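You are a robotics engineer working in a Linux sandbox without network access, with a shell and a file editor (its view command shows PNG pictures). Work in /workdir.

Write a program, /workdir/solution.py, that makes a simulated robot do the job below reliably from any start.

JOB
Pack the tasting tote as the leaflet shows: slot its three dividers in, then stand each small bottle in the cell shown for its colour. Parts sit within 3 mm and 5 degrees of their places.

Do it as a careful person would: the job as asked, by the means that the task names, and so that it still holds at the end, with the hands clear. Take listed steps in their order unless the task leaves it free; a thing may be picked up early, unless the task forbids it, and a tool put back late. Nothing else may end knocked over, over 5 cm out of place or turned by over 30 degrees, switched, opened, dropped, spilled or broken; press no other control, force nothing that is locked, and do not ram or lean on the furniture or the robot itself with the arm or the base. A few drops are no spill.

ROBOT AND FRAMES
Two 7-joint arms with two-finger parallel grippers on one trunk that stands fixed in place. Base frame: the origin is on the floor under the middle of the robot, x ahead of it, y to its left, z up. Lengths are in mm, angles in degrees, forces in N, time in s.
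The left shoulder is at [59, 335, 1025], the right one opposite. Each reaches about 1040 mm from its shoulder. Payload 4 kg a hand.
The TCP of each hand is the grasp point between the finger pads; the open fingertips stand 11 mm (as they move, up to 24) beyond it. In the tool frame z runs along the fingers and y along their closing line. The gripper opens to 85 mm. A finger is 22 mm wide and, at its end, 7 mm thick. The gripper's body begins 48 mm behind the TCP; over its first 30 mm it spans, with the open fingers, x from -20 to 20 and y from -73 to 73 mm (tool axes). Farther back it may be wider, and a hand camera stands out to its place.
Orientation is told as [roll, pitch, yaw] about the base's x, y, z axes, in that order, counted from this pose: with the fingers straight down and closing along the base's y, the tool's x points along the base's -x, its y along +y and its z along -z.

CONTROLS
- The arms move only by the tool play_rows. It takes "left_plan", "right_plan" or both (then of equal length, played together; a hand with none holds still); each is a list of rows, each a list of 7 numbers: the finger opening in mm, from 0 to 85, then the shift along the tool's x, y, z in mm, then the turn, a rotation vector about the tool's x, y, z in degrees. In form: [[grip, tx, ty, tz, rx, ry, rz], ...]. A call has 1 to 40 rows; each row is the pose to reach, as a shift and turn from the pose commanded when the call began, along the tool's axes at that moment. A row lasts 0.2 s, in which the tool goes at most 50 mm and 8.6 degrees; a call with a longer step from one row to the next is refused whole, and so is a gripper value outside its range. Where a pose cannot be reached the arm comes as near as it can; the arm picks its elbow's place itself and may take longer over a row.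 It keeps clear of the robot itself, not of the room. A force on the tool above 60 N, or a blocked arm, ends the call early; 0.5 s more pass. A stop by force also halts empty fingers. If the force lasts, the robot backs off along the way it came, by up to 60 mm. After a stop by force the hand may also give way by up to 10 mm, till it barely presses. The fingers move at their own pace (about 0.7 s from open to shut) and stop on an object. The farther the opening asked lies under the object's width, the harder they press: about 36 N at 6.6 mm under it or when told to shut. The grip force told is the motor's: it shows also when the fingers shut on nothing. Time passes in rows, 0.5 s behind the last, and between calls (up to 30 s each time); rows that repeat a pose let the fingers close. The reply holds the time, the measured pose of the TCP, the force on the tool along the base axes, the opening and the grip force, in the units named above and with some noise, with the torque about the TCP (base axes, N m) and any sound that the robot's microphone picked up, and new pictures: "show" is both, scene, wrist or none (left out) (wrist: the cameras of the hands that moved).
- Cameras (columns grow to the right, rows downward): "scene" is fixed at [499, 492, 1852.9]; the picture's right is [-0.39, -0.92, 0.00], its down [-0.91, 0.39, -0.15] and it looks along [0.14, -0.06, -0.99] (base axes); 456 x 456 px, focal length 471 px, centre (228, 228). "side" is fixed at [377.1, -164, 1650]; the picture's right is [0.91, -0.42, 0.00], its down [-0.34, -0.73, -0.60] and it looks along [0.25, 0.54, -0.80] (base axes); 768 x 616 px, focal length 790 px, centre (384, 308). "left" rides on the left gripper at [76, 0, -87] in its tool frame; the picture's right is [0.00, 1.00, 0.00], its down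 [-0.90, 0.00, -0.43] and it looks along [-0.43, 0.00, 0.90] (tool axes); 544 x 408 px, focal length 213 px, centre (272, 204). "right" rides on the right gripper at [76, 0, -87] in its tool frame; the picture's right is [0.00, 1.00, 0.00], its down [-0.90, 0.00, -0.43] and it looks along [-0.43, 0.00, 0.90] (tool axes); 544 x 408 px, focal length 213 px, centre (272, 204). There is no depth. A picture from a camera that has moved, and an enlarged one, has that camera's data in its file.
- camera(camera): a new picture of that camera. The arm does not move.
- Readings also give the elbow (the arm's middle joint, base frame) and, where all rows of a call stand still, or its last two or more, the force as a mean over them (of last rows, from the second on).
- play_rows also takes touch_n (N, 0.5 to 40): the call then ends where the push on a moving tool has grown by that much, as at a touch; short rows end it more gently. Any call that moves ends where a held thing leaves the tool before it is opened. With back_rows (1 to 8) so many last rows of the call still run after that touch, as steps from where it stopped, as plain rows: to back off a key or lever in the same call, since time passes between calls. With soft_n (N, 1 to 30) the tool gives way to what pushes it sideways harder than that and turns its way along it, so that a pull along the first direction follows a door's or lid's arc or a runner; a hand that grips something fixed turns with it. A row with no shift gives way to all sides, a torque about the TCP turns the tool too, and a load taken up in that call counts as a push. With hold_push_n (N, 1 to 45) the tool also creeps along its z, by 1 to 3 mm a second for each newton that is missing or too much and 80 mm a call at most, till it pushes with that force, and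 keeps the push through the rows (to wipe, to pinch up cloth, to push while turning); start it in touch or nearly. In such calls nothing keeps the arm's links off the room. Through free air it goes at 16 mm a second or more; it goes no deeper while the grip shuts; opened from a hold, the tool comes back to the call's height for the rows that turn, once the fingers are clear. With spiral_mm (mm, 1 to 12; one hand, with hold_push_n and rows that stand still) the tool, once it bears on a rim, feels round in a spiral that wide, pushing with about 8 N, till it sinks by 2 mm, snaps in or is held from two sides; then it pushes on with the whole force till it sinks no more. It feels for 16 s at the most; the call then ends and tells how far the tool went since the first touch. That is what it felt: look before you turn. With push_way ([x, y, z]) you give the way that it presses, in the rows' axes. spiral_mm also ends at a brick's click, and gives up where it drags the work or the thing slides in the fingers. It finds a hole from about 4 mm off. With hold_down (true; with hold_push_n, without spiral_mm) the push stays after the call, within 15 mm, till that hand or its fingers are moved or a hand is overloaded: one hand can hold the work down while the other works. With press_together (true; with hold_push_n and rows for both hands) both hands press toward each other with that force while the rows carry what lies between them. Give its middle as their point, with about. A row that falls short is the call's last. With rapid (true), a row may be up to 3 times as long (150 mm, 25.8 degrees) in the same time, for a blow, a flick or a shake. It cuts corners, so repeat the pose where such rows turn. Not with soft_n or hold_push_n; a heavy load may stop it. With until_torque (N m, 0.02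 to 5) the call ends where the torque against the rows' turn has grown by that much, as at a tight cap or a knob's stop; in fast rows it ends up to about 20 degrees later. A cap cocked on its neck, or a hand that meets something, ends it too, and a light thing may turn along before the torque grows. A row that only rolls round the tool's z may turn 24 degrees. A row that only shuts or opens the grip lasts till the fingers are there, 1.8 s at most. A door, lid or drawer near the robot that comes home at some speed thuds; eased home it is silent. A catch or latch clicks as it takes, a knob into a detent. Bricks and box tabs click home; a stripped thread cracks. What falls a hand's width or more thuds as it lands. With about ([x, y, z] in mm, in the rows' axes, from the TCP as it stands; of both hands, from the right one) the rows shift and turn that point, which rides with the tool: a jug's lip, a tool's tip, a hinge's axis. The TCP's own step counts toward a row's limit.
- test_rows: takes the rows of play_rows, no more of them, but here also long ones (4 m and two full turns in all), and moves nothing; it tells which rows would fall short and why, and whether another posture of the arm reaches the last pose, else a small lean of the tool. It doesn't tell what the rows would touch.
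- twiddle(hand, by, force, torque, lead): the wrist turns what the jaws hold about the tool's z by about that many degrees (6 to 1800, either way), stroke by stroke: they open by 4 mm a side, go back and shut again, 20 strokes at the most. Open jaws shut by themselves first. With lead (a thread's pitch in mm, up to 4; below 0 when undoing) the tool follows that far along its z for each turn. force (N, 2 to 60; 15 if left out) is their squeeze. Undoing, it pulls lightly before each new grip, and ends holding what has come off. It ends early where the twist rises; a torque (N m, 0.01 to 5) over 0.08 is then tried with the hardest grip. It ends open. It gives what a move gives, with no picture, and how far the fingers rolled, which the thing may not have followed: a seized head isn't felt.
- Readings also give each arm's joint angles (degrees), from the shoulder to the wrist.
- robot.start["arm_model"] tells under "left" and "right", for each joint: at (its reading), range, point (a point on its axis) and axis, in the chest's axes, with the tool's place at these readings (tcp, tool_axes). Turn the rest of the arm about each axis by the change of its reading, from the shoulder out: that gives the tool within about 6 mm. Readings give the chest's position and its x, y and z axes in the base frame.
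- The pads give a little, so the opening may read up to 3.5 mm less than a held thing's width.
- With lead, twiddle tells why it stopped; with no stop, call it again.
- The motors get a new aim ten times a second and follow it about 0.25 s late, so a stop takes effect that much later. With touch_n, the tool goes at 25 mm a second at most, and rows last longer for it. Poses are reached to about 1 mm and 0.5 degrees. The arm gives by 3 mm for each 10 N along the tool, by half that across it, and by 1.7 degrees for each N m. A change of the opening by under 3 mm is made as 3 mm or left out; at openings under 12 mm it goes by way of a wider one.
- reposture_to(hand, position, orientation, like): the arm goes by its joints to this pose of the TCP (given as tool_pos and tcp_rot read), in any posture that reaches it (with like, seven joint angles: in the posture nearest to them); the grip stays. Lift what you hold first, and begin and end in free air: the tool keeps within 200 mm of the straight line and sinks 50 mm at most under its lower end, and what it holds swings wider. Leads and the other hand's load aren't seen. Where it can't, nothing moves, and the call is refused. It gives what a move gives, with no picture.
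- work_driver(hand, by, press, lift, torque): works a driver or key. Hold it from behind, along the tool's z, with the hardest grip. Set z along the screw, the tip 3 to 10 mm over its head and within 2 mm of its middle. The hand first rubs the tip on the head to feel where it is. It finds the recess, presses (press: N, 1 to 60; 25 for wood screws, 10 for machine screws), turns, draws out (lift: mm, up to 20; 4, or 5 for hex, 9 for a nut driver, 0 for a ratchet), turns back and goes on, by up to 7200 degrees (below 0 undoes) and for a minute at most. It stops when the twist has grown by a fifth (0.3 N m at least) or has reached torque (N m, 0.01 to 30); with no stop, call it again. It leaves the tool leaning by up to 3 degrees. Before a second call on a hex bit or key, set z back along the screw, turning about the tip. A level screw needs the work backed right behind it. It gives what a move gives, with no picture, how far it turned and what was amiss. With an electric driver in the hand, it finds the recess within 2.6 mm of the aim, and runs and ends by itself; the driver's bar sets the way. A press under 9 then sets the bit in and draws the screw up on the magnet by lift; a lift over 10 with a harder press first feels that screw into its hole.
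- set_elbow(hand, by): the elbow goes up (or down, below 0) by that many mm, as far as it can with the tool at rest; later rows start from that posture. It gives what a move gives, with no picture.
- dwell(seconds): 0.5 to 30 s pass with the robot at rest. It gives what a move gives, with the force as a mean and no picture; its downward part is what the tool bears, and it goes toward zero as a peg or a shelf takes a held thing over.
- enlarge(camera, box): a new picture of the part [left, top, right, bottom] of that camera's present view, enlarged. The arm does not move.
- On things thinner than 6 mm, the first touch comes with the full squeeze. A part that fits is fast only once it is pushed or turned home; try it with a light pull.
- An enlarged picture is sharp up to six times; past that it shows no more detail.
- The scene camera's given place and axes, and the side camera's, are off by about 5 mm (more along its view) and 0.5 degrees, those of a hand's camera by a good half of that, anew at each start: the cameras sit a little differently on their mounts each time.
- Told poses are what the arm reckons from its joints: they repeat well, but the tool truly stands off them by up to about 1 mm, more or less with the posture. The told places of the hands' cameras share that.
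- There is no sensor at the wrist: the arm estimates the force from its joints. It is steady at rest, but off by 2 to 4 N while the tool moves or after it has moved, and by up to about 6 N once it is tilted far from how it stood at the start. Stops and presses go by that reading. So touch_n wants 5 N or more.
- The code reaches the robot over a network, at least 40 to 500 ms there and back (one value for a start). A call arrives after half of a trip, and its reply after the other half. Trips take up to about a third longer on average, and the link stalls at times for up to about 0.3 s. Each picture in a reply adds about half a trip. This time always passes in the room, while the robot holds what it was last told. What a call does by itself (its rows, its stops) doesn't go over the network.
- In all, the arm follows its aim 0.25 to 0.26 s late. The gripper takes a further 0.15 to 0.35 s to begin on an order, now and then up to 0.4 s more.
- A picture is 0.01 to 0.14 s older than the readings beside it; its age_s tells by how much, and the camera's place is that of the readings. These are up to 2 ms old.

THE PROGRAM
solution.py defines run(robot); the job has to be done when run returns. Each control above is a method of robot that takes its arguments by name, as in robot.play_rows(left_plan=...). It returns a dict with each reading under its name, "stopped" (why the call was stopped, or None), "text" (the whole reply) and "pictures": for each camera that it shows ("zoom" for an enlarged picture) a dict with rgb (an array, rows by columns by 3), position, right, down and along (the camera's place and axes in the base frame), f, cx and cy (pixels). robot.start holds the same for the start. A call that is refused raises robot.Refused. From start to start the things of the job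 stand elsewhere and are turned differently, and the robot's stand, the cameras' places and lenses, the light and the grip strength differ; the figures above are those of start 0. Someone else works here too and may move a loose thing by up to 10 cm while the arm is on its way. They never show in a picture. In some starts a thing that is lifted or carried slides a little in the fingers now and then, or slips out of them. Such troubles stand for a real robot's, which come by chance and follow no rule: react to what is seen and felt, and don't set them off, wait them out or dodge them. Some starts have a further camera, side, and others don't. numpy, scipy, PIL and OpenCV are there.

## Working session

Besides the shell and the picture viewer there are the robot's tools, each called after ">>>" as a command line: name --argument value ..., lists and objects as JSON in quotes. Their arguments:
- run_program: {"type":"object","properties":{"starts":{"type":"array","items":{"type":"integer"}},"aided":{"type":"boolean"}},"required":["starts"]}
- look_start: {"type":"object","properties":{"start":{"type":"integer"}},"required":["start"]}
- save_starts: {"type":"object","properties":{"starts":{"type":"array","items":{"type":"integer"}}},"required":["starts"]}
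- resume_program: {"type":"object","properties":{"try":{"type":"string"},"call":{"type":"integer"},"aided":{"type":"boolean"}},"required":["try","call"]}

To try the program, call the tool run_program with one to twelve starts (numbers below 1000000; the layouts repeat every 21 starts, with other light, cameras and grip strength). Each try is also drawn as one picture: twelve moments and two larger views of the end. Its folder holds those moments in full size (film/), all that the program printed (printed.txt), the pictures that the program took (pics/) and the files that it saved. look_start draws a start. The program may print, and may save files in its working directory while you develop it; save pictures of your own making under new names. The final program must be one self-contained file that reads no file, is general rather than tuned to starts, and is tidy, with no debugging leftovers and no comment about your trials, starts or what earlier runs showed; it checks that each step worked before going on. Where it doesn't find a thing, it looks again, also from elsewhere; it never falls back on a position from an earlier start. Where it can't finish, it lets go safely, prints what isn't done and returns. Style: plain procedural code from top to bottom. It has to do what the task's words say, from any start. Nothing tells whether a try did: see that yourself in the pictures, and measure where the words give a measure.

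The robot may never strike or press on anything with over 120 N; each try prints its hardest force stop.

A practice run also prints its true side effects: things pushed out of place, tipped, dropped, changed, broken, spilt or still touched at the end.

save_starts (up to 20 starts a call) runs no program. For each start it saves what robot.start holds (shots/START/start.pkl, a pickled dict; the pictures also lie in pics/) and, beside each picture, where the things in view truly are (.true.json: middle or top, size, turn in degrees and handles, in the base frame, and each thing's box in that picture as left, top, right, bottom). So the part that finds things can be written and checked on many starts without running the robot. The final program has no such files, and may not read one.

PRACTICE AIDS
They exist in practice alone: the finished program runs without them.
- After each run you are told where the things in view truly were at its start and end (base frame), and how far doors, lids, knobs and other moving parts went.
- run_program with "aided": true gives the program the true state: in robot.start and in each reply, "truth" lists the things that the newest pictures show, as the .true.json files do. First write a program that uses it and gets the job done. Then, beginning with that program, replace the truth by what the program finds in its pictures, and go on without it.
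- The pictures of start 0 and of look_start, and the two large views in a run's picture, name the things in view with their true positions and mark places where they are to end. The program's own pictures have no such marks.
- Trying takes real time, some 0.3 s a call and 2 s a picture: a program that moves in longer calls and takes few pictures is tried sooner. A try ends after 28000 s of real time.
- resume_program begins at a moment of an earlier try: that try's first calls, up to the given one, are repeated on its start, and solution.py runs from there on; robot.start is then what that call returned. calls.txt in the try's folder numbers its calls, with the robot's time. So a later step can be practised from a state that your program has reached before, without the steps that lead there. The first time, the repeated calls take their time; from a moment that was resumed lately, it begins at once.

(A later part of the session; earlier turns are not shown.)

View /workdir/dev/m.png

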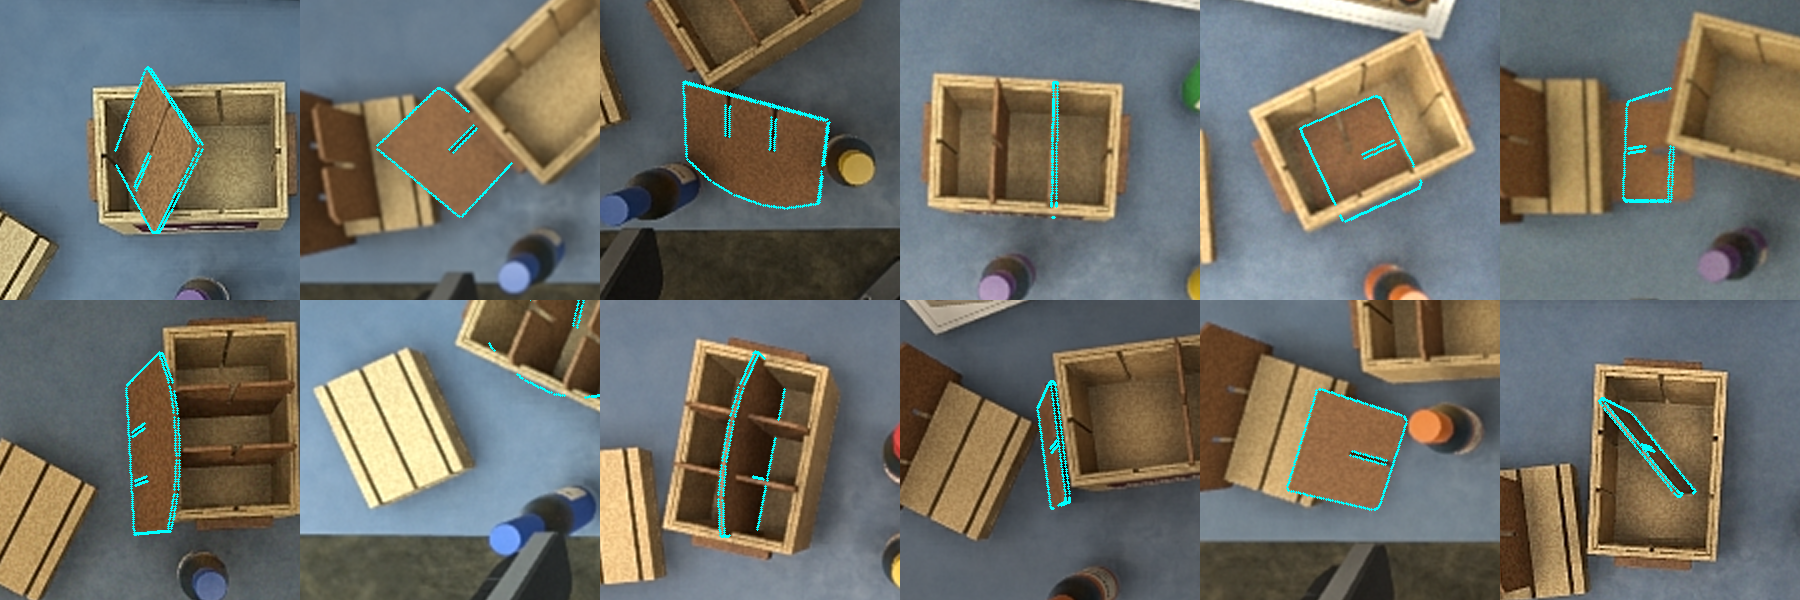

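```bash
cd /workdir; ls dev; wc -l dev/p*.py; cat dev/build.sh; cat dev/p1_base.py dev/p2_move.py
```

```text
aided_job.py
build.sh
caps.npy
col.pkl
col1.py
col2.py
col3.py
common.py
e1.py
e2.py
e3.py
ed.py
events.py
last_dev.py
leafmont.py
leafs1.png
lib0.py
m.png
m2.png
m_scene1.png
m_scene2.png
m_side1.png
meas1.py
meas2.py
o1
o2
o3
old_p1.py
old_p2.py
old_p3.py
p1_base.py
p2_move.py
p3_cam.py
p4_job.py
p5_extra.py
recorder.py
replay.py
score.py
snap.py
t1.py
t10.py
t11.py
t12.py
t13.py
t2.py
t3.py
t4.py
t5.py
t6.py
t7.py
t8.py
t9.py
t_c.py
t_edge.py
t_edge2.py
t_edge3.py
t_edge4.py
t_edge5.py
t_j.py
t_prof.py
t_s2.py
t_search.py
t_view.py
tplan.py
tr.py
truthworld.py
v1
  243 dev/p1_base.py
  206 dev/p2_move.py
  353 dev/p3_cam.py
  387 dev/p4_job.py
   33 dev/p5_extra.py
 1222 total
cd /workdir/dev
(cat p1_base.py; echo; cat p2_move.py p3_cam.py p4_job.py; [ -f p5_extra.py ] && [ "$1" = x ] && cat p5_extra.py; cat recorder.py) > ../solution.py
python -m pyflakes ../solution.py 2>/dev/null; python -c "import ast;ast.parse(open('/workdir/solution.py').read())"; wc -l ../solution.py
"""Pack the tasting tote: three dividers into their grooves, then six bottles into their cells.

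The left hand does the work. The right hand stands aside, and its camera shows how each part
hangs in the left fingers. Lengths are in mm and angles in degrees. A pose is a 4 x 4 matrix.
"""
from itertools import product
from types import SimpleNamespace

import cv2
import numpy as np
from scipy.ndimage import gaussian_filter1d, uniform_filter1d
from scipy.spatial.transform import Rotation

# The parts, each in its own frame: origin in the middle of its underside, z up.
# The tote's long side runs along x, and its label faces -y.
TOTE_X, TOTE_Y, TOTE_Z, TOTE_WALL, TOTE_FLOOR = 93.5, 65.0, 88.0, 10.0, 8.0
PITCH = 57.0
STAND_FLOOR, STAND_PITCH = 8.0, 45.0
OUTLINE = {
    "short": [(-59.5, 0), (59.5, 0), (59.5, 95), (54.5, 100), (-54.5, 100), (-59.5, 95)],
    "long": [(-88, 0), (88, 0), (88, 95), (51, 115), (20, 122), (-20, 122), (-51, 115), (-88, 95)],
}
SLOTS = {"short": [(0, 50, 94)], "long": [(-PITCH / 2, 10, 51), (PITCH / 2, 10, 51)]}
BODY_R, CAP_R = 24.6, 12.8
EXTENT = {"tote": (TOTE_X + 12, TOTE_Y, TOTE_Z), "stand": (75.0, 59.5, 28.0), "short": (59.5, 2.0, 100.0),
          "long": (88.0, 2.0, 122.0), "bottle": (BODY_R, BODY_R, 185.0)}

# The table's height, and the part of it that is searched.
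TABLE, X_RANGE, Y_RANGE = 740.0, (480, 980), (-160, 900)
WORK_AREA = list(product(X_RANGE, Y_RANGE, (TABLE, TABLE + 190)))

# What things look like in shade and light, once a picture is balanced on the table's colour.
MATERIAL = {"tote": "wood", "stand": "wood", "short": "board", "long": "board", "bottle": "glass"}
COLOURS = ("red", "orange", "yellow", "green", "blue", "purple")
PAINTS = {
    "table": [(92, 106, 116), (60, 69, 75)],
    "wood": [(127, 105, 70), (180, 152, 108), (72, 56, 32)],
    "board": [(65, 44, 25), (43, 27, 11), (108, 76, 50)],
    "dark": [(29, 31, 26), (10, 12, 6), (30, 27, 17), (52, 52, 48), (44, 23, 31)],
    "paper": [(205, 202, 188), (115, 112, 102)],
    "red": [(149, 54, 49), (118, 32, 28), (170, 100, 94)],
    "orange": [(137, 69, 17), (183, 114, 65), (166, 90, 34), (225, 155, 100)],
    "yellow": [(131, 105, 14), (185, 162, 75), (166, 137, 32), (218, 210, 130)],
    "green": [(92, 140, 88), (32, 69, 30), (62, 122, 60)],
    "blue": [(80, 105, 155), (22, 40, 72), (45, 77, 135), (130, 148, 195)],
    "purple": [(75, 42, 90), (45, 25, 54), (105, 78, 118)],
}

# The robot.
SHOULDER = np.array([59.0, 335.0, 1025.0])
UPPER_ARM, FOREARM, WRIST = 421.0, 314.5, 309.4
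MAX_STRETCH, STEEPEST = 729.0, 80.0
MOUNT_DOUBT = (2.5, 2.5, 3.5, 0.3, 0.3, 0.3)
OPENING = {"short": 14.0, "long": 18.0, "bottle": 40.0, "tote": 24.0}
SAFE_HEIGHT, HEADROOM = TABLE + 265, 25.0
READY = {"right": ([540, -350, 1300], [0, 75, -110], [-45, 24, -11, 71, -69, 103, 99]),
         "left": ([560, 600, 1150], [0, 20, 180], [-37, 23, -5, 62, -9, 79, 34])}
LOOKOUTS = [[(560, 600, 20), (560, 330, 22), (560, 60, 25)], [(650, 150, 35), (520, 400, 10), (600, 680, 30)]]


class Trouble(Exception):
    """A step failed in a way that the program cannot put right."""


# ---------------------------------------------------------------- geometry

def frame(x=0.0, y=0.0, z=0.0, yaw=0.0):
    c, s = np.cos(np.radians(yaw)), np.sin(np.radians(yaw))
    return np.array([[c, -s, 0, x], [s, c, 0, y], [0, 0, 1, z], [0, 0, 0, 1.0]])


def nudge(d):
    """The pose of a shift d[:3] and a turn by the rotation vector d[3:], or one for each row of d."""
    d = np.asarray(d, float)
    pose = np.tile(np.eye(4), d.shape[:-1] + (1, 1))
    pose[..., :3, :3] = Rotation.from_rotvec(np.radians(d[..., 3:])).as_matrix()
    pose[..., :3, 3] = d[..., :3]
    return pose


def offset(a, b):
    """Shift and rotation vector that lead from pose a to pose b, in the axes of a."""
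    d = np.linalg.inv(a) @ b
    return np.r_[d[:3, 3], Rotation.from_matrix(d[:3, :3]).as_rotvec(degrees=True)]


def apply(pose, points):
    return np.asarray(points, float) @ pose[:3, :3].T + pose[:3, 3]


def raised(pose, dz):
    return frame(z=dz) @ pose


def heading(pose):
    """The compass direction of a pose's x axis."""
    return np.degrees(np.arctan2(pose[1, 0], pose[0, 0]))


def upright(pose):
    return pose[2, 2] > 0.99


def bearing(origin, point):
    return np.degrees(np.arctan2(point[1] - origin[1], point[0] - origin[0]))


def wrap(angle, period=360.0):
    return (angle + period / 2) % period - period / 2


def blend(a, b, t):
    """The pose part way from a to b. It never turns through the back."""
    tilt_a, tilt_b = (np.linalg.inv(frame(*p[:3, 3], heading(p))) @ p for p in (a, b))
    level = frame(*(a[:3, 3] + t * (b[:3, 3] - a[:3, 3])), heading(a) + t * (heading(b) - heading(a)))
    return level @ tilt_a @ nudge(t * offset(tilt_a, tilt_b))


def hand_pose(point, azimuth, lean):
    """The fingers point down and lean towards the azimuth; the camera is on that side."""
    return frame(*point, azimuth) @ nudge([0, 0, 0, 0, -lean, 0]) @ np.diag([1.0, -1, -1, 1])


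# ---------------------------------------------------------------- solids

def box(pose, centre, half):
    return np.linalg.inv(pose @ frame(*centre)), np.array(half, float), False


def drum(pose, radius, low, high):
    return (np.linalg.inv(pose @ frame(z=(low + high) / 2)),
            np.array([radius, radius, (high - low) / 2]), True)


def solids(kind, pose):
    if kind == "bottle":
        return [drum(pose, BODY_R, 0, 120), drum(pose, 19, 120, 133), drum(pose, CAP_R, 133, 185)]
    if kind == "short":
        return [box(pose, (0, 0, 50), (59.5, 2, 50))]
    if kind == "long":
        return [box(pose, (0, 0, z / 2), (x, 2, z / 2)) for x, z in ((88, 99), (72, 110), (50, 122))]
    if kind == "stand":
        x, y, z = EXTENT[kind]
        return [box(pose, (0, 0, z / 2), (x, y, z / 2))]
    t, z = TOTE_WALL / 2, TOTE_Z / 2
    return ([box(pose, (0, s * (TOTE_Y - t), z), (TOTE_X, t, z)) for s in (-1, 1)]
            + [box(pose, (s * (TOTE_X - t), 0, z), (t, TOTE_Y, z)) for s in (-1, 1)]
            + [box(pose, (s * (TOTE_X + 6), 0, 66), (6, 42, 8)) for s in (-1, 1)])


def where(thing):
    """A thing's pose in the base frame. Its own pose counts from what it is on."""
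    return thing.pose if thing.on is None else where(thing.on) @ thing.pose


def known(w):
    return [t for t in [w.tote, w.stand] + w.parts if t.pose is not None and (t.on is None or t.on.pose is not None)]


def surroundings(w, without=None):
    """The solids of all things whose place is known."""
    return [solid for t in known(w) if t is not without for solid in solids(t.kind, where(t))]


def hand_balls(opening):
    """The gripper, its camera and the wrist as balls (x, y, z, radius) in the tool frame."""
    y = opening / 2
    knuckle = np.sqrt(57.5 ** 2 - (y - 5.7) ** 2) - 77.5
    balls = []
    for s in (-1, 1):
        for x in (-7.5, 0, 7.5):
            balls += [(x, s * (y + 3.5), knuckle + z, 3.7) for z in range(41, 6, -6)]
            balls += [(x, s * (y + 10), knuckle + z, 3.7) for z in range(34, 3, -6)]
        for t in np.linspace(0, 1, 6):
            balls += [(x, s * ((y + 7.5) * (1 - t) + 13.2 * t), knuckle * (1 - t) - 77.5 * t, 7)
                      for x in (-13, 0, 13)]
            balls += [(x, s * ((y + 27.5) * (1 - t) + 62 * t), (knuckle - 6.5) * (1 - t) - 72 * t, 7)
                      for x in (-7, 7)]
        balls += [(0, s * (y + 17), knuckle - 3, 8), (0, s * 45, -82, 18), (0, s * 15, -68, 20),
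                  (62, s * 22, -160, 28), (-48, s * 10, -88, 22)]
    balls += [(0, 0, -68, 20), (0, 0, -100, 40), (-48, 0, -112, 26), (84, 0, -102, 22), (55, 0, -112, 14)]
    balls += [(0, 0, z, 47) for z in range(-140, -321, -30)]
    return np.array(balls)


def part_balls(kind):
    """A part as balls in its own frame."""
    if kind == "bottle":
        ring = [(20 * np.cos(a), 20 * np.sin(a), 4, 4.6) for a in np.arange(12) * np.pi / 6]
        return np.array(ring + [(0, 0, z, BODY_R) for z in range(25, 116, 15)]
                        + [(0, 0, z, CAP_R) for z in (145, 160, 172)])
    half = OUTLINE[kind][1][0] - 2
    return np.array([(x, 0, z, 2.0) for x in np.linspace(-half, half, 11) for z in range(2, 100, 19)])


def placed(pose, balls):
    return np.c_[apply(pose, balls[:, :3]), balls[:, 3]]


def gaps(balls, solid):
    inverse, half, is_round = solid
    q = np.abs(apply(inverse, balls[:, :3]))
    q = np.c_[np.hypot(q[:, 0], q[:, 1]), q[:, 2]] - half[1:] if is_round else q - half
    return np.linalg.norm(np.maximum(q, 0), axis=1) + np.minimum(q.max(1), 0) - balls[:, 3]


def clearance(balls, obstacles):
    """The least gap between the balls and the solids."""
    return min(gaps(balls, solid).min() for solid in obstacles)


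def rise_needed(balls, obstacles):
    """How far each ball has to rise to pass well over the table and the solids beneath it."""
    floor = np.full(len(balls), TABLE)
    for solid in obstacles:
        pose = np.linalg.inv(solid[0])
        beneath = gaps(balls * (1, 1, 0, 1) + (0, 0, pose[2, 3], 0), solid) < 13
        floor[beneath] = np.maximum(floor[beneath], pose[2, 3] + np.abs(pose[2, :3]) @ solid[1])
    return floor + HEADROOM - balls[:, 2] + balls[:, 3]


def ranges(eye, rays, obstacles):
    """How many times its own length each ray goes from the eye before it meets a solid."""
    nearest = np.full(len(rays), 1e6)
    for inverse, half, is_round in obstacles:
        a, d = apply(inverse, eye), inverse[:3, :3] @ rays.T + 1e-9
        t0, t1 = (-half - a)[:, None] / d, (half - a)[:, None] / d
        enter, leave = np.maximum(np.minimum(t0, t1).max(0), 0), np.maximum(t0, t1).min(0)
        hit = enter < leave
        if is_round:
            enter = np.clip(-(a[:2] @ d[:2]) / (d[:2] ** 2).sum(0), enter, leave)
            hit &= np.hypot(*(a[:2, None] + enter * d[:2])) < half[0]
        nearest[hit] = np.minimum(nearest, enter)[hit]
    return nearest


def hidden(eye, points, obstacles, balls):
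    """Which of the points a solid or a ball hides from the eye."""
    length = np.linalg.norm(points - eye, axis=1)
    centres = balls[:, :3] - eye
    along = (points - eye) / length[:, None] @ centres.T
    crossed = ((centres ** 2).sum(1) - along ** 2 < balls[:, 3] ** 2) & (along > 0) & (along < length[:, None])
    return crossed.any(1) | (ranges(eye, points - eye, obstacles) < 1 - 1 / length)
# ---------------------------------------------------------------- moving

def note(w, reply):
    """Keep the newest readings."""
    for hand in (w.left, w.right):
        if hand.name + "_tool_pos" in reply:
            turn = Rotation.from_euler("xyz", reply[hand.name + "_tcp_rot"], degrees=True)
            hand.pose = frame(*reply[hand.name + "_tool_pos"])
            hand.pose[:3, :3] = turn.as_matrix() @ np.diag([-1.0, 1, -1])
            hand.width = reply[hand.name + "_grip_width"]


def move(w, path, grip, speed=40.0, hand=None, **options):
    """Go through the poses on straight lines, at speed mm a row. Returns why the arm stopped short, or None."""
    hand = hand or w.left
    steps, last = [], hand.aim
    for goal in path:
        d = offset(last, goal)
        count = int(np.ceil(max(np.linalg.norm(d[:3]) / speed, np.linalg.norm(d[3:]) / 8, 0.5)))
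        steps += [last @ nudge(d * (k + 1) / count) for k in range(count)]
        last = goal
    while steps:
        rows = []
        while steps and len(rows) < 38 and (not rows or np.linalg.norm(rows[-1][4:]) < 150):
            last = steps.pop(0)
            rows.append([float(grip), *offset(hand.aim, last).tolist()])
        reply = w.robot.play_rows(**{hand.name + "_plan": rows + rows[-1:] * 2}, **options)
        note(w, reply)
        lag = offset(last, hand.pose)
        if reply["stopped"] or np.linalg.norm(lag[:3]) > 6 or np.linalg.norm(lag[3:]) > 2.5:
            hand.aim = hand.pose
            return reply["stopped"] or "the pose is out of reach"
        hand.aim = last @ nudge(lag * 0.4)
    return None


def must_move(w, path, grip, speed=40.0, hand=None):
    stopped = move(w, path, grip, speed, hand)
    if stopped:
        raise Trouble(f"the arm was stopped on its way: {stopped}")


def set_grip(w, grip):
    """Open or shut the left fingers where they are. Returns the opening."""
    note(w, w.robot.play_rows(left_plan=[[float(grip), 0, 0, 0, 0, 0, 0]] * 3))
    return w.left.width


def rise(w, grip):
    """Lift the empty left hand above everything."""
    heights = np.linspace(0, SAFE_HEIGHT - w.left.aim[2, 3], 5)
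    if heights[-1] > 5:
        must_move(w, [within_reach(raised(w.left.aim, h)) for h in heights[1:]], grip)


def travel(w, goal):
    """Take the empty left hand, open, to a pose above everything."""
    rise(w, w.left.width)
    start, goal = w.left.aim, within_reach(goal)
    d = offset(start, goal)
    count = int(max(np.linalg.norm(d[:3]) / 70, np.linalg.norm(d[3:]) / 15, abs(heading(goal) - heading(start)) / 15))
    must_move(w, [within_reach(blend(start, goal, t)) for t in np.linspace(0, 1, count + 2)[1:]], 85)


def get_ready(w, hand):
    """Lift a hand and take the arm to its working posture."""
    must_move(w, [raised(hand.aim, max(0, SAFE_HEIGHT + 95 - hand.aim[2, 3]))], 85, hand=hand)
    position, orientation, joints = READY[hand.name]
    note(w, w.robot.reposture_to(hand=hand.name, position=position, orientation=orientation, like=joints))
    hand.aim = hand.pose


# ---------------------------------------------------------------- planning

def wrist_offset(pose):
    return pose[:3, 3] - WRIST * pose[:3, 2] - SHOULDER


def within_reach(pose):
    """The pose, shifted level so that the arm is neither stretched out nor has its upper arm upright."""
    d = wrist_offset(pose)
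    level = np.hypot(d[0], d[1])
    elbow = UPPER_ARM * np.array([np.cos(np.radians(STEEPEST)), np.sin(np.radians(STEEPEST))])
    nearest = elbow[0] + np.sqrt(max(0, FOREARM ** 2 - (d[2] - elbow[1]) ** 2))
    farthest = np.sqrt(MAX_STRETCH ** 2 - d[2] ** 2)
    return frame(*(d[:2] * (np.clip(level, nearest, farthest) / level - 1))) @ pose


def strain(pose):
    """A cost for postures near the arm's limits, with the elbow up."""
    d = wrist_offset(pose)
    length = min(np.linalg.norm(d), UPPER_ARM + FOREARM - 1)
    inner = np.arccos(np.clip((FOREARM ** 2 + length ** 2 - UPPER_ARM ** 2) / (2 * FOREARM * length), -1, 1))
    slope = np.arcsin(np.clip(d[2] / length, -1, 1)) - inner
    forearm = np.r_[d[:2] / np.hypot(d[0], d[1]) * np.cos(slope), np.sin(slope)]
    bend = np.degrees(np.arccos(np.clip(forearm @ pose[:3, 2], -1, 1)))
    twist = abs(wrap(heading(pose) - bearing((0, 0), d)))
    return (max(0, length - 700) * 0.15 + max(0, 330 - length) * 0.3 + max(0, 25 - bend)
            + max(0, bend - 105) * 3 + max(0, twist - 100) + twist * 0.03)


def column(pose, straight):
    """Poses from one straight upwards and then on to a safe height, or None where out of reach."""
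    heights = np.r_[0, 20, np.linspace(straight, max(straight + HEADROOM, SAFE_HEIGHT - pose[2, 3]), 4)]
    poses = [within_reach(raised(pose, h)) for h in heights]
    return poses if all(np.allclose(p[:2, 3], pose[:2, 3]) for p in poses[:3]) else None


def column_cost(poses, opening, obstacles):
    """How poor a column is for the open hand."""
    if poses is None:
        return np.inf
    hand = hand_balls(opening)
    gap = clearance(np.vstack([placed(p, hand) for p in poses]), obstacles)
    drawn = np.linalg.norm(poses[-1][:2, 3] - poses[0][:2, 3])
    if gap < 1.5:
        return np.inf
    return (max(0, 10 - gap) ** 2 * 0.5 + drawn * 0.3
            + max(strain(poses[0]), strain(poses[-1])) + 0.5 * strain(poses[2]))


def grasps(kind):
    """The tool's possible poses in a part's frame, each with a cost."""
    if kind == "bottle":
        return [(hand_pose((-2, 0, 185 - depth), 0, lean), 0.5 * abs(lean - 25) + 10 - depth)
                for lean in range(10, 61, 5) for depth in (10, 4)]
    top = np.array(OUTLINE[kind][2:])[::-1]
    return [(hand_pose((x, 0, np.interp(x, *top.T) - depth), 0, lean),
             0.4 * abs(lean - 5) + 0.6 * abs(x) + 2 * (6 - depth))
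            for lean in range(0, 51, 5) for x in (0, -15, 15) for depth in (6, 0)]


def turned_ways(kind, pose):
    """The poses that leave a part looking the same, and that the hand can take."""
    if kind == "bottle":
        return [frame(*pose[:3, 3], bearing(SHOULDER, pose[:3, 3]) + a) for a in range(-90, 91, 15)]
    ways = [pose, pose @ frame(yaw=180)]
    return [p for p in ways if abs(wrap(heading(p) - bearing(SHOULDER, p[:3, 3]))) < 115]


def nearest_way(kind, pose, like):
    """Of the poses that leave a part looking the same, the one turned most like the given pose."""
    turn = heading(like) - heading(pose)
    return pose @ frame(yaw=turn if kind == "bottle" else turn - wrap(turn, 180))


def entry_height(kind):
    """How far above its seat a part hangs just clear of what it goes into."""
    return {"short": TOTE_Z - TOTE_FLOOR, "long": EXTENT["short"][2], "bottle": EXTENT["long"][2]}[kind] + 8


def best_column(kind, pose, grasp, opening, straight, obstacles):
    """The cheapest column over a place, as (cost, poses)."""
    columns = [column(way @ grasp, straight) for way in turned_ways(kind, pose)]
    costs = [column_cost(poses, opening, obstacles) for poses in columns]
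    return min(costs), columns[int(np.argmin(costs))]


def plan_part(w, part):
    """Choose one grasp that serves both for taking the part and for setting it in. None if none does."""
    obstacles = surroundings(w, without=part)
    best, least = None, np.inf
    for grasp, cost in sorted(grasps(part.kind), key=lambda g: g[1]):
        if cost >= least:
            break
        put_cost, put = best_column(part.kind, w.tote.pose @ part.seat, grasp, OPENING[part.kind],
                                    entry_height(part.kind), obstacles)
        if cost + put_cost < least:
            take_cost, take = best_column(part.kind, where(part), grasp, OPENING[part.kind], 40, obstacles)
            if cost + put_cost + take_cost < least:
                best, least = SimpleNamespace(grasp=grasp, take=take, put=put), cost + put_cost + take_cost
    return best


def route(start, goal, radius, obstacles, count):
    """Points of a smooth, short way over the table that passes over other things as little as it can."""
    t = np.linspace(0, 1, count)[:, None]
    sizes = np.linspace(0, 0.5 * np.linalg.norm(goal - start), 400)[:, None, None]
    first, second = np.random.default_rng(0).normal(size=(2, 400, 1, 2)) * sizes
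    ways = start + t * (goal - start) + 3 * t * (1 - t) * ((1 - t) * first + t * second)
    balls = np.insert(ways, [2, 2], [TABLE + HEADROOM + radius, radius + 3], axis=2)
    toll = 1 + (rise_needed(balls.reshape(-1, 4), obstacles).reshape(-1, count) / 60) ** 2
    toll += 10 * ((ways[..., 0] < X_RANGE[0] + 40) | (ways[..., 0] > max(start[0], goal[0]) + 40))
    lengths = np.linalg.norm(np.gradient(ways, axis=1), axis=2)
    return ways[np.argmin((toll * lengths).sum(1))]


def carry_path(w, part, start, goal):
    """Tool poses that carry the held part low over the bare table, and higher where things stand."""
    obstacles = surroundings(w, without=part)
    balls = np.vstack([hand_balls(w.left.width), placed(w.grip.pose @ part.pose, part_balls(part.kind))])
    count = 3 + int(np.linalg.norm(goal[:2, 3] - start[:2, 3]) / 20 + abs(heading(goal) - heading(start)) / 20)
    points = route(start[:2, 3], goal[:2, 3], EXTENT[part.kind][0], obstacles, count)
    poses = [blend(start, goal, t) for t in np.linspace(-0.25, 1.1, count).clip(0, 1)]
    along = np.r_[0, np.cumsum(np.linalg.norm(np.diff(points, axis=0), axis=1))]
    heights = np.r_[start[2, 3], np.full(count - 2, TABLE), goal[2, 3]]
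    for _ in range(3):
        heights = (heights - 1.5 * np.abs(along - along[:, None])).max(1)
        for pose, point, height in zip(poses, points, heights):
            pose[:3, 3] = *point, height
        path = [within_reach(pose) for pose in poses]
        needs = rise_needed(np.vstack([placed(pose, balls) for pose in path]), obstacles)
        heights = heights + needs.reshape(count, -1).max(1).clip(0)
    return path
```

```bash
cd /workdir; cat dev/p3_cam.py
```

```text
# ---------------------------------------------------------------- pictures

def camera_pose(picture):
    pose = frame(*picture["position"])
    axes = np.array([picture["right"], picture["down"], picture["along"]]).T
    pose[:3, :3] = Rotation.from_matrix(axes).as_matrix()
    return pose


def look(w, hand, around=None):
    """Take a picture with a hand's camera, enlarged so that it just holds the given points."""
    if around is None:
        return make_view(w, hand, w.robot.camera(camera=hand.name)["pictures"][hand.name])
    first = w.robot.start["pictures"][hand.name]
    q = apply(np.linalg.inv(hand.pose @ hand.camera), around)
    pixels = q[:, :2] / np.maximum(q[:, 2:], 1) * first["f"] + (first["cx"], first["cy"])
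    full = np.array(first["rgb"].shape[1::-1], float)
    half = full / 2 * np.clip((np.ptp(pixels, axis=0) / full).max(), 1 / 6, 1)
    if half[0] > 0.45 * full[0]:
        return look(w, hand)
    middle = np.clip((pixels.min(0) + pixels.max(0)) / 2, half, full - half)
    reply = w.robot.enlarge(camera=hand.name, box=np.r_[middle - half, middle + half].tolist())
    return make_view(w, hand, reply["pictures"]["zoom"])


def make_view(w, hand, picture):
    """A picture ready for use. Its place is taken from the tool's, since the two move as one."""
    told = camera_pose(picture)
    told[:3, 3] = (hand.pose @ hand.camera)[:3, 3]
    view = SimpleNamespace(hand=hand, told=told, rgb=picture["rgb"].astype(np.float32), paints=None,
                           f=picture["f"], centre=np.array([picture["cx"], picture["cy"]]) - 0.5,
                           fingers=placed(w.left.pose, hand_balls(w.left.width)),
                           free=(picture["rgb"].max(2) < 252).astype(np.float32))
    pixels, q = project(view, view.fingers[:, :3])
    for (u, v), depth, radius in zip(pixels, q[:, 2], view.fingers[:, 3]):
        if depth > 1.5 * radius:
            cv2.circle(view.free, (int(u), int(v)), int(1.15 * radius * view.f / depth), 0, -1)
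    palm, _ = project(view, apply(hand.pose, (20, 0, -48)))
    view.free[max(0, int(palm[1])):] = 0
    return view


def eye_pose(view):
    return view.told @ view.hand.mount


def project(view, points):
    """The pixels of points, and the points in the camera's frame."""
    q = apply(np.linalg.inv(eye_pose(view)), points)
    return q[..., :2] / np.maximum(q[..., 2:], 1) * view.f + view.centre, q


def inside(view, pixels, margin=0):
    return ((pixels >= margin) & (pixels <= np.array(view.rgb.shape[1::-1]) - 1 - margin)).all(-1)


def sample(image, pixels):
    """The image's values at an array of pixels (rows, columns, 2)."""
    return cv2.remap(image, pixels.astype(np.float32), None, cv2.INTER_LINEAR, borderMode=cv2.BORDER_REPLICATE)


def bounds(thing, margin):
    """The corners of a box around a thing."""
    x, y, z = EXTENT[thing.kind]
    return apply(where(thing), [(i * (x + margin), j * (y + margin), k)
                                for i in (-1, 1) for j in (-1, 1) for k in (-margin / 2, z + margin / 2)])


# ---------------------------------------------------------------- finding things by colour

def balance(view):
    """Take a camera's colour gains from the table top, the bluer part of the work area."""
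    pixels, _ = project(view, np.mgrid[X_RANGE[0]:X_RANGE[1]:10, Y_RANGE[0]:Y_RANGE[1]:10, TABLE:TABLE + 1]
                        .reshape(3, -1).T)
    colours = sample(view.rgb, pixels[None, inside(view, pixels)])[0]
    blueness = (colours[:, 2] - colours[:, 0]) / (colours.sum(1) + 60)
    view.hand.gain = np.array(PAINTS["table"][0]) / np.median(colours[blueness > np.percentile(blueness, 40)], 0)


def tint(rgb):
    """Two measures of hue and a weak one of brightness."""
    return np.log(np.asarray(rgb, np.float32) + 10) @ np.float32([[1, 0, 0.1], [-1, -1, 0.1], [0, 1, 0.1]])


def paint(view, names):
    """For each pixel, how likely it shows one of the named paints."""
    if view.paints is None:
        seen = tint(cv2.GaussianBlur(view.rgb, None, 0.7) * view.hand.gain)
        miss = np.array([np.min([((seen - t) ** 2).sum(-1) for t in tint(shades)], 0)
                         for shades in PAINTS.values()])
        odds = np.exp((miss.min(0) - miss) / 0.01)
        view.paints = dict(zip(PAINTS, odds / odds.sum(0)))
    return sum(view.paints[name] for name in names)


def screen(w, views, thing):
    """Note for each pixel how far a thing can be told there: others may hide it, or look like it."""
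    others = [t for t in known(w) if t is not thing and t.on is not thing and t.on is not w.grip]
    alike = [t for t in others if MATERIAL[t.kind] == MATERIAL[thing.kind] != "glass"]
    for view in views:
        eye, (height, width) = eye_pose(view), view.free.shape
        pixels = np.stack(np.meshgrid(np.arange(1, width, 3), np.arange(1, height, 3)), -1)
        rays = np.insert((pixels.reshape(-1, 2) - view.centre) / view.f, 2, 1, axis=1) @ eye[:3, :3].T
        depth, twin = (ranges(eye[:3, 3], rays, [s for t in things for s in solids(t.kind, where(t))])
                       .reshape(pixels.shape[:2]) for things in (others, alike))
        depth = cv2.erode(depth * (twin > 1e5), np.ones((3, 3)))
        view.limit = np.pad(cv2.resize(depth, (width, height), interpolation=cv2.INTER_NEAREST) * view.free, 1)


def likeness(views, marks, poses):
    """For each pose, how well the groups of marks (points, paints) fall on their paints. Unseen, it is 0.3."""
    total = 0
    for points, names in marks:
        hits = seen = 0
        for view in views:
            into = (np.linalg.inv(eye_pose(view)) @ poses)[:, :3].astype(np.float32)
            q = into @ np.c_[points, np.ones(len(points))].T.astype(np.float32)
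            pixels = q[:, :2] / np.maximum(q[:, 2:], 1) * view.f + view.centre[:, None] + 1.5
            u, v = (pixels[:, k].clip(0, view.limit.shape[1 - k] - 1).astype(int) for k in (0, 1))
            shown = (0 < q[:, 2]) & (q[:, 2] < view.limit[v, u])
            hits = hits + (np.pad(paint(view, names), 1)[v, u] * shown).sum(1)
            seen = seen + shown.sum(1)
        unseen = np.maximum(0.5 * len(views) * len(points) - seen, 0)
        total += len(points) * (hits + 0.3 * unseen) / (seen + unseen)
    return total / sum(len(points) for points, _ in marks)


def pose_grid(xs, ys, z, yaws):
    poses = np.array([frame(z=z, yaw=yaw) for yaw in yaws])[None].repeat(len(xs) * len(ys), 0)
    poses[:, :, :2, 3] = np.stack(np.meshgrid(xs, ys), -1).reshape(-1, 1, 2)
    return poses.reshape(-1, 4, 4)


def climb(views, marks, pose, spread):
    """Improve a pose by trying ever smaller changes. Returns the score and the pose."""
    random = np.random.default_rng(0)
    for scale in (1, 0.7, 0.5, 0.35, 0.25, 0.15):
        steps = random.normal(size=(300, 6)) * spread * scale
        scores = likeness(views, marks, pose @ nudge(steps))
        pose = pose @ nudge(steps[np.argsort(scores)[-15:]].mean(0))
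    return likeness(views, marks, pose[None])[0], pose


def search(views, marks, poses, spread=(6, 6, 0, 0, 0, 5)):
    """The best score and pose, starting from a list of rough poses."""
    scores = likeness(views, marks, poses)
    found = []
    for _ in range(4):
        best = poses[np.argmax(scores)]
        found.append(climb(views, marks, best, np.array(spread)))
        scores[(np.linalg.norm(poses[:, :3, 3] - best[:3, 3], axis=1) < 25)
               & (np.abs(poses[:, :3, :3] - best[:3, :3]).max((1, 2)) < 0.5)] = 0
    return max(found, key=lambda f: f[0])


def ring(radius, z, count=8):
    angles = np.arange(count) * 2 * np.pi / count
    return np.c_[radius * np.cos(angles), radius * np.sin(angles), np.full(count, z)]


def border(corners, step):
    """Points along a closed polygon."""
    corners = np.array(corners, float)
    return np.vstack([np.linspace(a, b, int(np.ceil(np.linalg.norm(b - a) / step)), endpoint=False)
                      for a, b in zip(corners, np.roll(corners, -1, 0))])


def rectangle(x, y, z):
    return [(-x, -y, z), (x, -y, z), (x, y, z), (-x, y, z)]


def marks(w, thing):
    """Points on a thing, each with the paints that may show there."""
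    if thing.kind == "bottle":
        return [(np.vstack([ring(9, 183), ring(9, 166), ring(9, 148)]), [thing.colour]),
                (ring(21, 108), [thing.colour, "dark"]), (ring(18, 20), [thing.colour, "dark", "paper"])]
    if thing.kind in OUTLINE:
        middle = np.array([0, 0, EXTENT[thing.kind][2] / 2])
        edge = border([(x, 0, z) for x, z in OUTLINE[thing.kind]], 35) - middle
        return [(middle + np.vstack([edge * 0.9, edge[::2] * 0.55]), ["board"]),
                (middle + edge * 1.15, [name for name in PAINTS if name != "board"])]
    x, y, z = (TOTE_X, TOTE_Y, TOTE_Z) if thing.kind == "tote" else EXTENT["stand"]
    carried = [part for part in w.parts if part.on is thing]
    names = ["wood"] + ["board"] * bool(carried)
    names += [name for part in carried if part.kind == "bottle" for name in (part.colour, "dark")]
    found = [(np.vstack([border(rectangle(x - 3, y - 3, z), 30), border(rectangle(x - 4, y - 4, 4), 60),
                         rectangle(x / 2, y / 2, z)]), list(set(names)))]
    for part in carried:
        points, names = marks(w, part)[0]
        found.append((apply(part.pose, points[points[:, 2] > z]), names))
        if thing.kind == "stand" and part.kind == "long":
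            ears = [(x, 0, height) for x in (-82, -74, 74, 82) for height in (10, 35, 60, 85)]
            found.append((apply(frame(yaw=180) @ part.pose, ears), [name for name in PAINTS if name != "board"]))
    return found


# ---------------------------------------------------------------- measuring things by their edges

def line(a, b):
    a, b = np.array(a, float), np.array(b, float)
    count = max(7, int(np.linalg.norm(b - a) / 2.5))
    return a + (b - a) * ((np.arange(count) + 1) / (count + 1))[:, None]


def prism_edges(corners, depth, eye):
    """The edges of a convex prism that face the eye."""
    corners, depth = np.array(corners, float), np.array(depth, float)
    following = np.roll(corners, -1, 0)
    outward = np.cross(following - corners, depth)
    outward *= np.sign(((corners - corners.mean(0)) * outward).sum(1))[:, None]
    side_seen = ((eye - corners) * outward).sum(1) > 0
    edges = []
    for shift, face_seen in ((0, (eye - corners[0]) @ depth < 0), (depth, (eye - corners[0] - depth) @ depth > 0)):
        edges += [line(a + shift, b + shift) for a, b, seen in zip(corners, following, side_seen) if seen or face_seen]
    return edges + [line(a, a + depth) for a, seen in zip(corners, side_seen ^ np.roll(side_seen, 1)) if seen]


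def bottle_edges(eye):
    """The top of the cap, the sides of cap and body, and the bands around them."""
    towards, distance = np.arctan2(eye[1], eye[0]), np.hypot(eye[0], eye[1])

    def arc(radius, z, first, last):
        angles = towards + np.linspace(first, last, int(radius * (last - first) / 2.5) + 3)
        return np.c_[radius * np.cos(angles), radius * np.sin(angles), np.full(len(angles), z)]

    edges = [arc(CAP_R, 185, -3.1, 3.1)]
    for radius, top, bands in ((CAP_R, 185, [140]), (BODY_R, 100, [2.5, 22, 97.5])):
        half = np.arccos(min(1, radius / distance))
        if distance - radius > 0.2 * (eye[2] - top):
            edges += [arc(radius, z, -0.85 * half, 0.85 * half) for z in bands]
            edges += [line(end, (*end[:2], top)) for end in arc(radius, bands[0], -half, half)[[0, -1]]]
    if eye[2] - 103 > 3 * distance:
        edges += [arc(BODY_R, 103, 1.0, 2.3), arc(BODY_R, 103, -2.3, -1.0)]
    return edges


def edges(kind, eye):
    """A thing's edges as rows of points in its own frame, as seen from the eye."""
    if kind == "bottle":
        return bottle_edges(eye)
    if kind in OUTLINE:
        slots = [line((x + side, np.copysign(2, eye[1]), low), (x + side, np.copysign(2, eye[1]), high))
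                 for x, low, high in SLOTS[kind] for side in (-2.6, 2.6)]
        return prism_edges([(x, -2, z) for x, z in OUTLINE[kind]], (0, 4, 0), eye) + slots * bool(abs(eye[1]) > 60)
    x, y, z = (TOTE_X, TOTE_Y, TOTE_Z) if kind == "tote" else EXTENT["stand"]
    return prism_edges(rectangle(x, y, 0), (0, 0, z), eye)


def leverage(view, pose, points, normals):
    """How far edge points move across their edges, in pixels, as the thing and as the camera moves."""
    _, q = project(view, apply(pose, points))
    pull = np.c_[normals, -(normals * q[:, :2]).sum(1) / q[:, 2]] * (view.f / q[:, 2:])
    own = pull @ eye_pose(view)[:3, :3].T @ pose[:3, :3]
    return np.c_[own, np.radians(np.cross(points, own))], -np.c_[pull, np.radians(np.cross(q, pull))]


def scan(w, view, thing, pieces, reach):
    """Read the contrast across the visible edges of pieces that move with a thing, up to reach mm away."""
    pose, eye = where(thing), eye_pose(view)[:3, 3]
    scale = view.f / np.linalg.norm(bounds(pieces[0], 0).mean(0) - eye)
    steps = np.arange(-int(2 * reach * scale) - 8, int(2 * reach * scale) + 9) / 2
    rows = []
    for piece in pieces:
        place = where(piece)
        lines = [apply(place, e) for e in edges(piece.kind, apply(np.linalg.inv(place), eye))]
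        blocked = hidden(eye, np.vstack(lines), surroundings(w, piece), view.fingers)
        for points, unseen in zip(lines, np.split(blocked, np.cumsum([len(e) for e in lines]))):
            pixels, q = project(view, points)
            along = np.gradient(pixels, axis=0)
            length = np.linalg.norm(along, axis=1)
            seen = ~unseen & inside(view, pixels, 3) & (q[:, 2] > 30)
            seen &= length > 0.2 * scale * np.linalg.norm(points[1] - points[0])
            if seen.sum() < 3:
                continue
            normals = along[seen, ::-1] * (1, -1) / length[seen, None]
            colours = sample(view.rgb, pixels[seen, None] + steps[:, None] * normals[:, None])
            slope = gaussian_filter1d(uniform_filter1d(colours, 3, axis=0), 2, axis=1, order=1)
            contrast = 2 * np.linalg.norm(slope, axis=2) / (colours.mean((1, 2))[:, None] + 25)
            rows.append((apply(np.linalg.inv(pose), points[seen]), normals, (normals * pixels[seen]).sum(1), contrast))
    if not rows:
        return None
    points, normals, levels, contrast = (np.concatenate(column) for column in zip(*rows))
    return SimpleNamespace(view=view, points=points, normals=normals, levels=levels, contrast=contrast,
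                           steps=steps, scale=scale)


def lock_on(w, views, thing, pieces, spread):
    """Move a thing, within the spread, to where most of its edges lie on edges in the pictures."""
    spread = np.array(spread, float)
    lever = np.array([1, 1, 1, 2, 2, 1.6])
    axes = [np.linspace(-s, s, 2 * int(s * k) + 1) * (s * k >= 1) for s, k in zip(spread, lever)]
    tries = np.stack(np.meshgrid(*axes), -1).reshape(-1, 6)
    score = -1e-3 * np.abs(tries).sum(1)
    for found in filter(None, (scan(w, view, thing, pieces, (spread * lever).sum()) for view in views)):
        strength = gaussian_filter1d(found.contrast / (found.contrast + 0.06), found.scale, axis=1)
        shifts = tries @ leverage(found.view, where(thing), found.points, found.normals)[0].T
        columns = np.rint(2 * (shifts - found.steps[0])).astype(int).clip(0, len(found.steps) - 1)
        score += strength[np.arange(len(strength)), columns].sum(1)
    thing.pose = thing.pose @ nudge(tries[np.argmax(score)])


def match(found):
    """Shift each scanned point's level onto the nearest clear edge, and weigh it."""
    c = found.contrast
    peaks = (c[:, 1:-1] > c[:, :-2]) & (c[:, 1:-1] >= c[:, 2:]) & (c[:, 1:-1] > 0.02)
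    appeal = peaks * np.sqrt(c[:, 1:-1]) * np.exp(-0.5 * (found.steps[1:-1] / (1 + found.scale)) ** 2)
    k = appeal.argmax(1) + 1
    before, peak, after = (c[np.arange(len(c)), k + i] for i in (-1, 0, 1))
    part = ((after - before) / np.maximum(2 * (2 * peak - before - after), 1e-9)).clip(-0.5, 0.5)
    found.levels = found.levels + found.steps[k] + part / 2
    found.weights = peaks.any(1) * peak / (peak + 0.03)
    return found


def adjust(thing, matches, doubt, hands=(), looseness=1.0):
    """Least squares for a thing's pose, and for some hands' camera mounts, near their present values.

    Returns the share of the edge points that fit."""
    prior = 1 / np.maximum(np.r_[doubt, looseness * np.tile(MOUNT_DOUBT, len(hands))], 1e-4) ** 2
    moved, fitting = np.zeros(len(prior)), [[False]]
    for softness in (6, 3, 1.5, 1, 1):
        normal, gain, fitting = np.diag(prior), -prior * moved, [[False]]
        for found in matches:
            pose, noise = where(thing), 0.4 + 0.3 * found.scale
            pixels, _ = project(found.view, apply(pose, found.points))
            miss = (found.levels - (pixels * found.normals).sum(1)) / noise
            by_thing, by_camera = leverage(found.view, pose, found.points, found.normals)
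            rows = np.hstack([by_thing] + [by_camera * (hand is found.view.hand) for hand in hands]) / noise
            weights = 0.1 * found.weights / (1 + (miss / softness) ** 2)
            normal += rows.T @ (rows * weights[:, None])
            gain += rows.T @ (miss * weights)
            fitting.append((np.abs(miss) < 1.5) & (found.weights > 0))
        step = np.linalg.solve(normal, gain)
        moved += step
        thing.pose = thing.pose @ nudge(step[:6])
        for hand, change in zip(hands, step[6:].reshape(-1, 6)):
            hand.mount = hand.mount @ nudge(change)
    return np.concatenate(fitting).mean()


def edge_matches(w, views, thing, pieces):
    return [match(found) for found in (scan(w, view, thing, pieces, 2) for view in views) if found]


def measure(w, views, thing, spread, pieces=None):
    """Fit a thing to its edges. The spread tells how far it may be off, along and about its axes.

    Returns the share of its edges that are found."""
    pieces = pieces or [thing]
    lock_on(w, views, thing, pieces, spread)
    for _ in range(3):
        share = adjust(thing, edge_matches(w, views, thing, pieces), np.array(spread) / 2)
    return share
```

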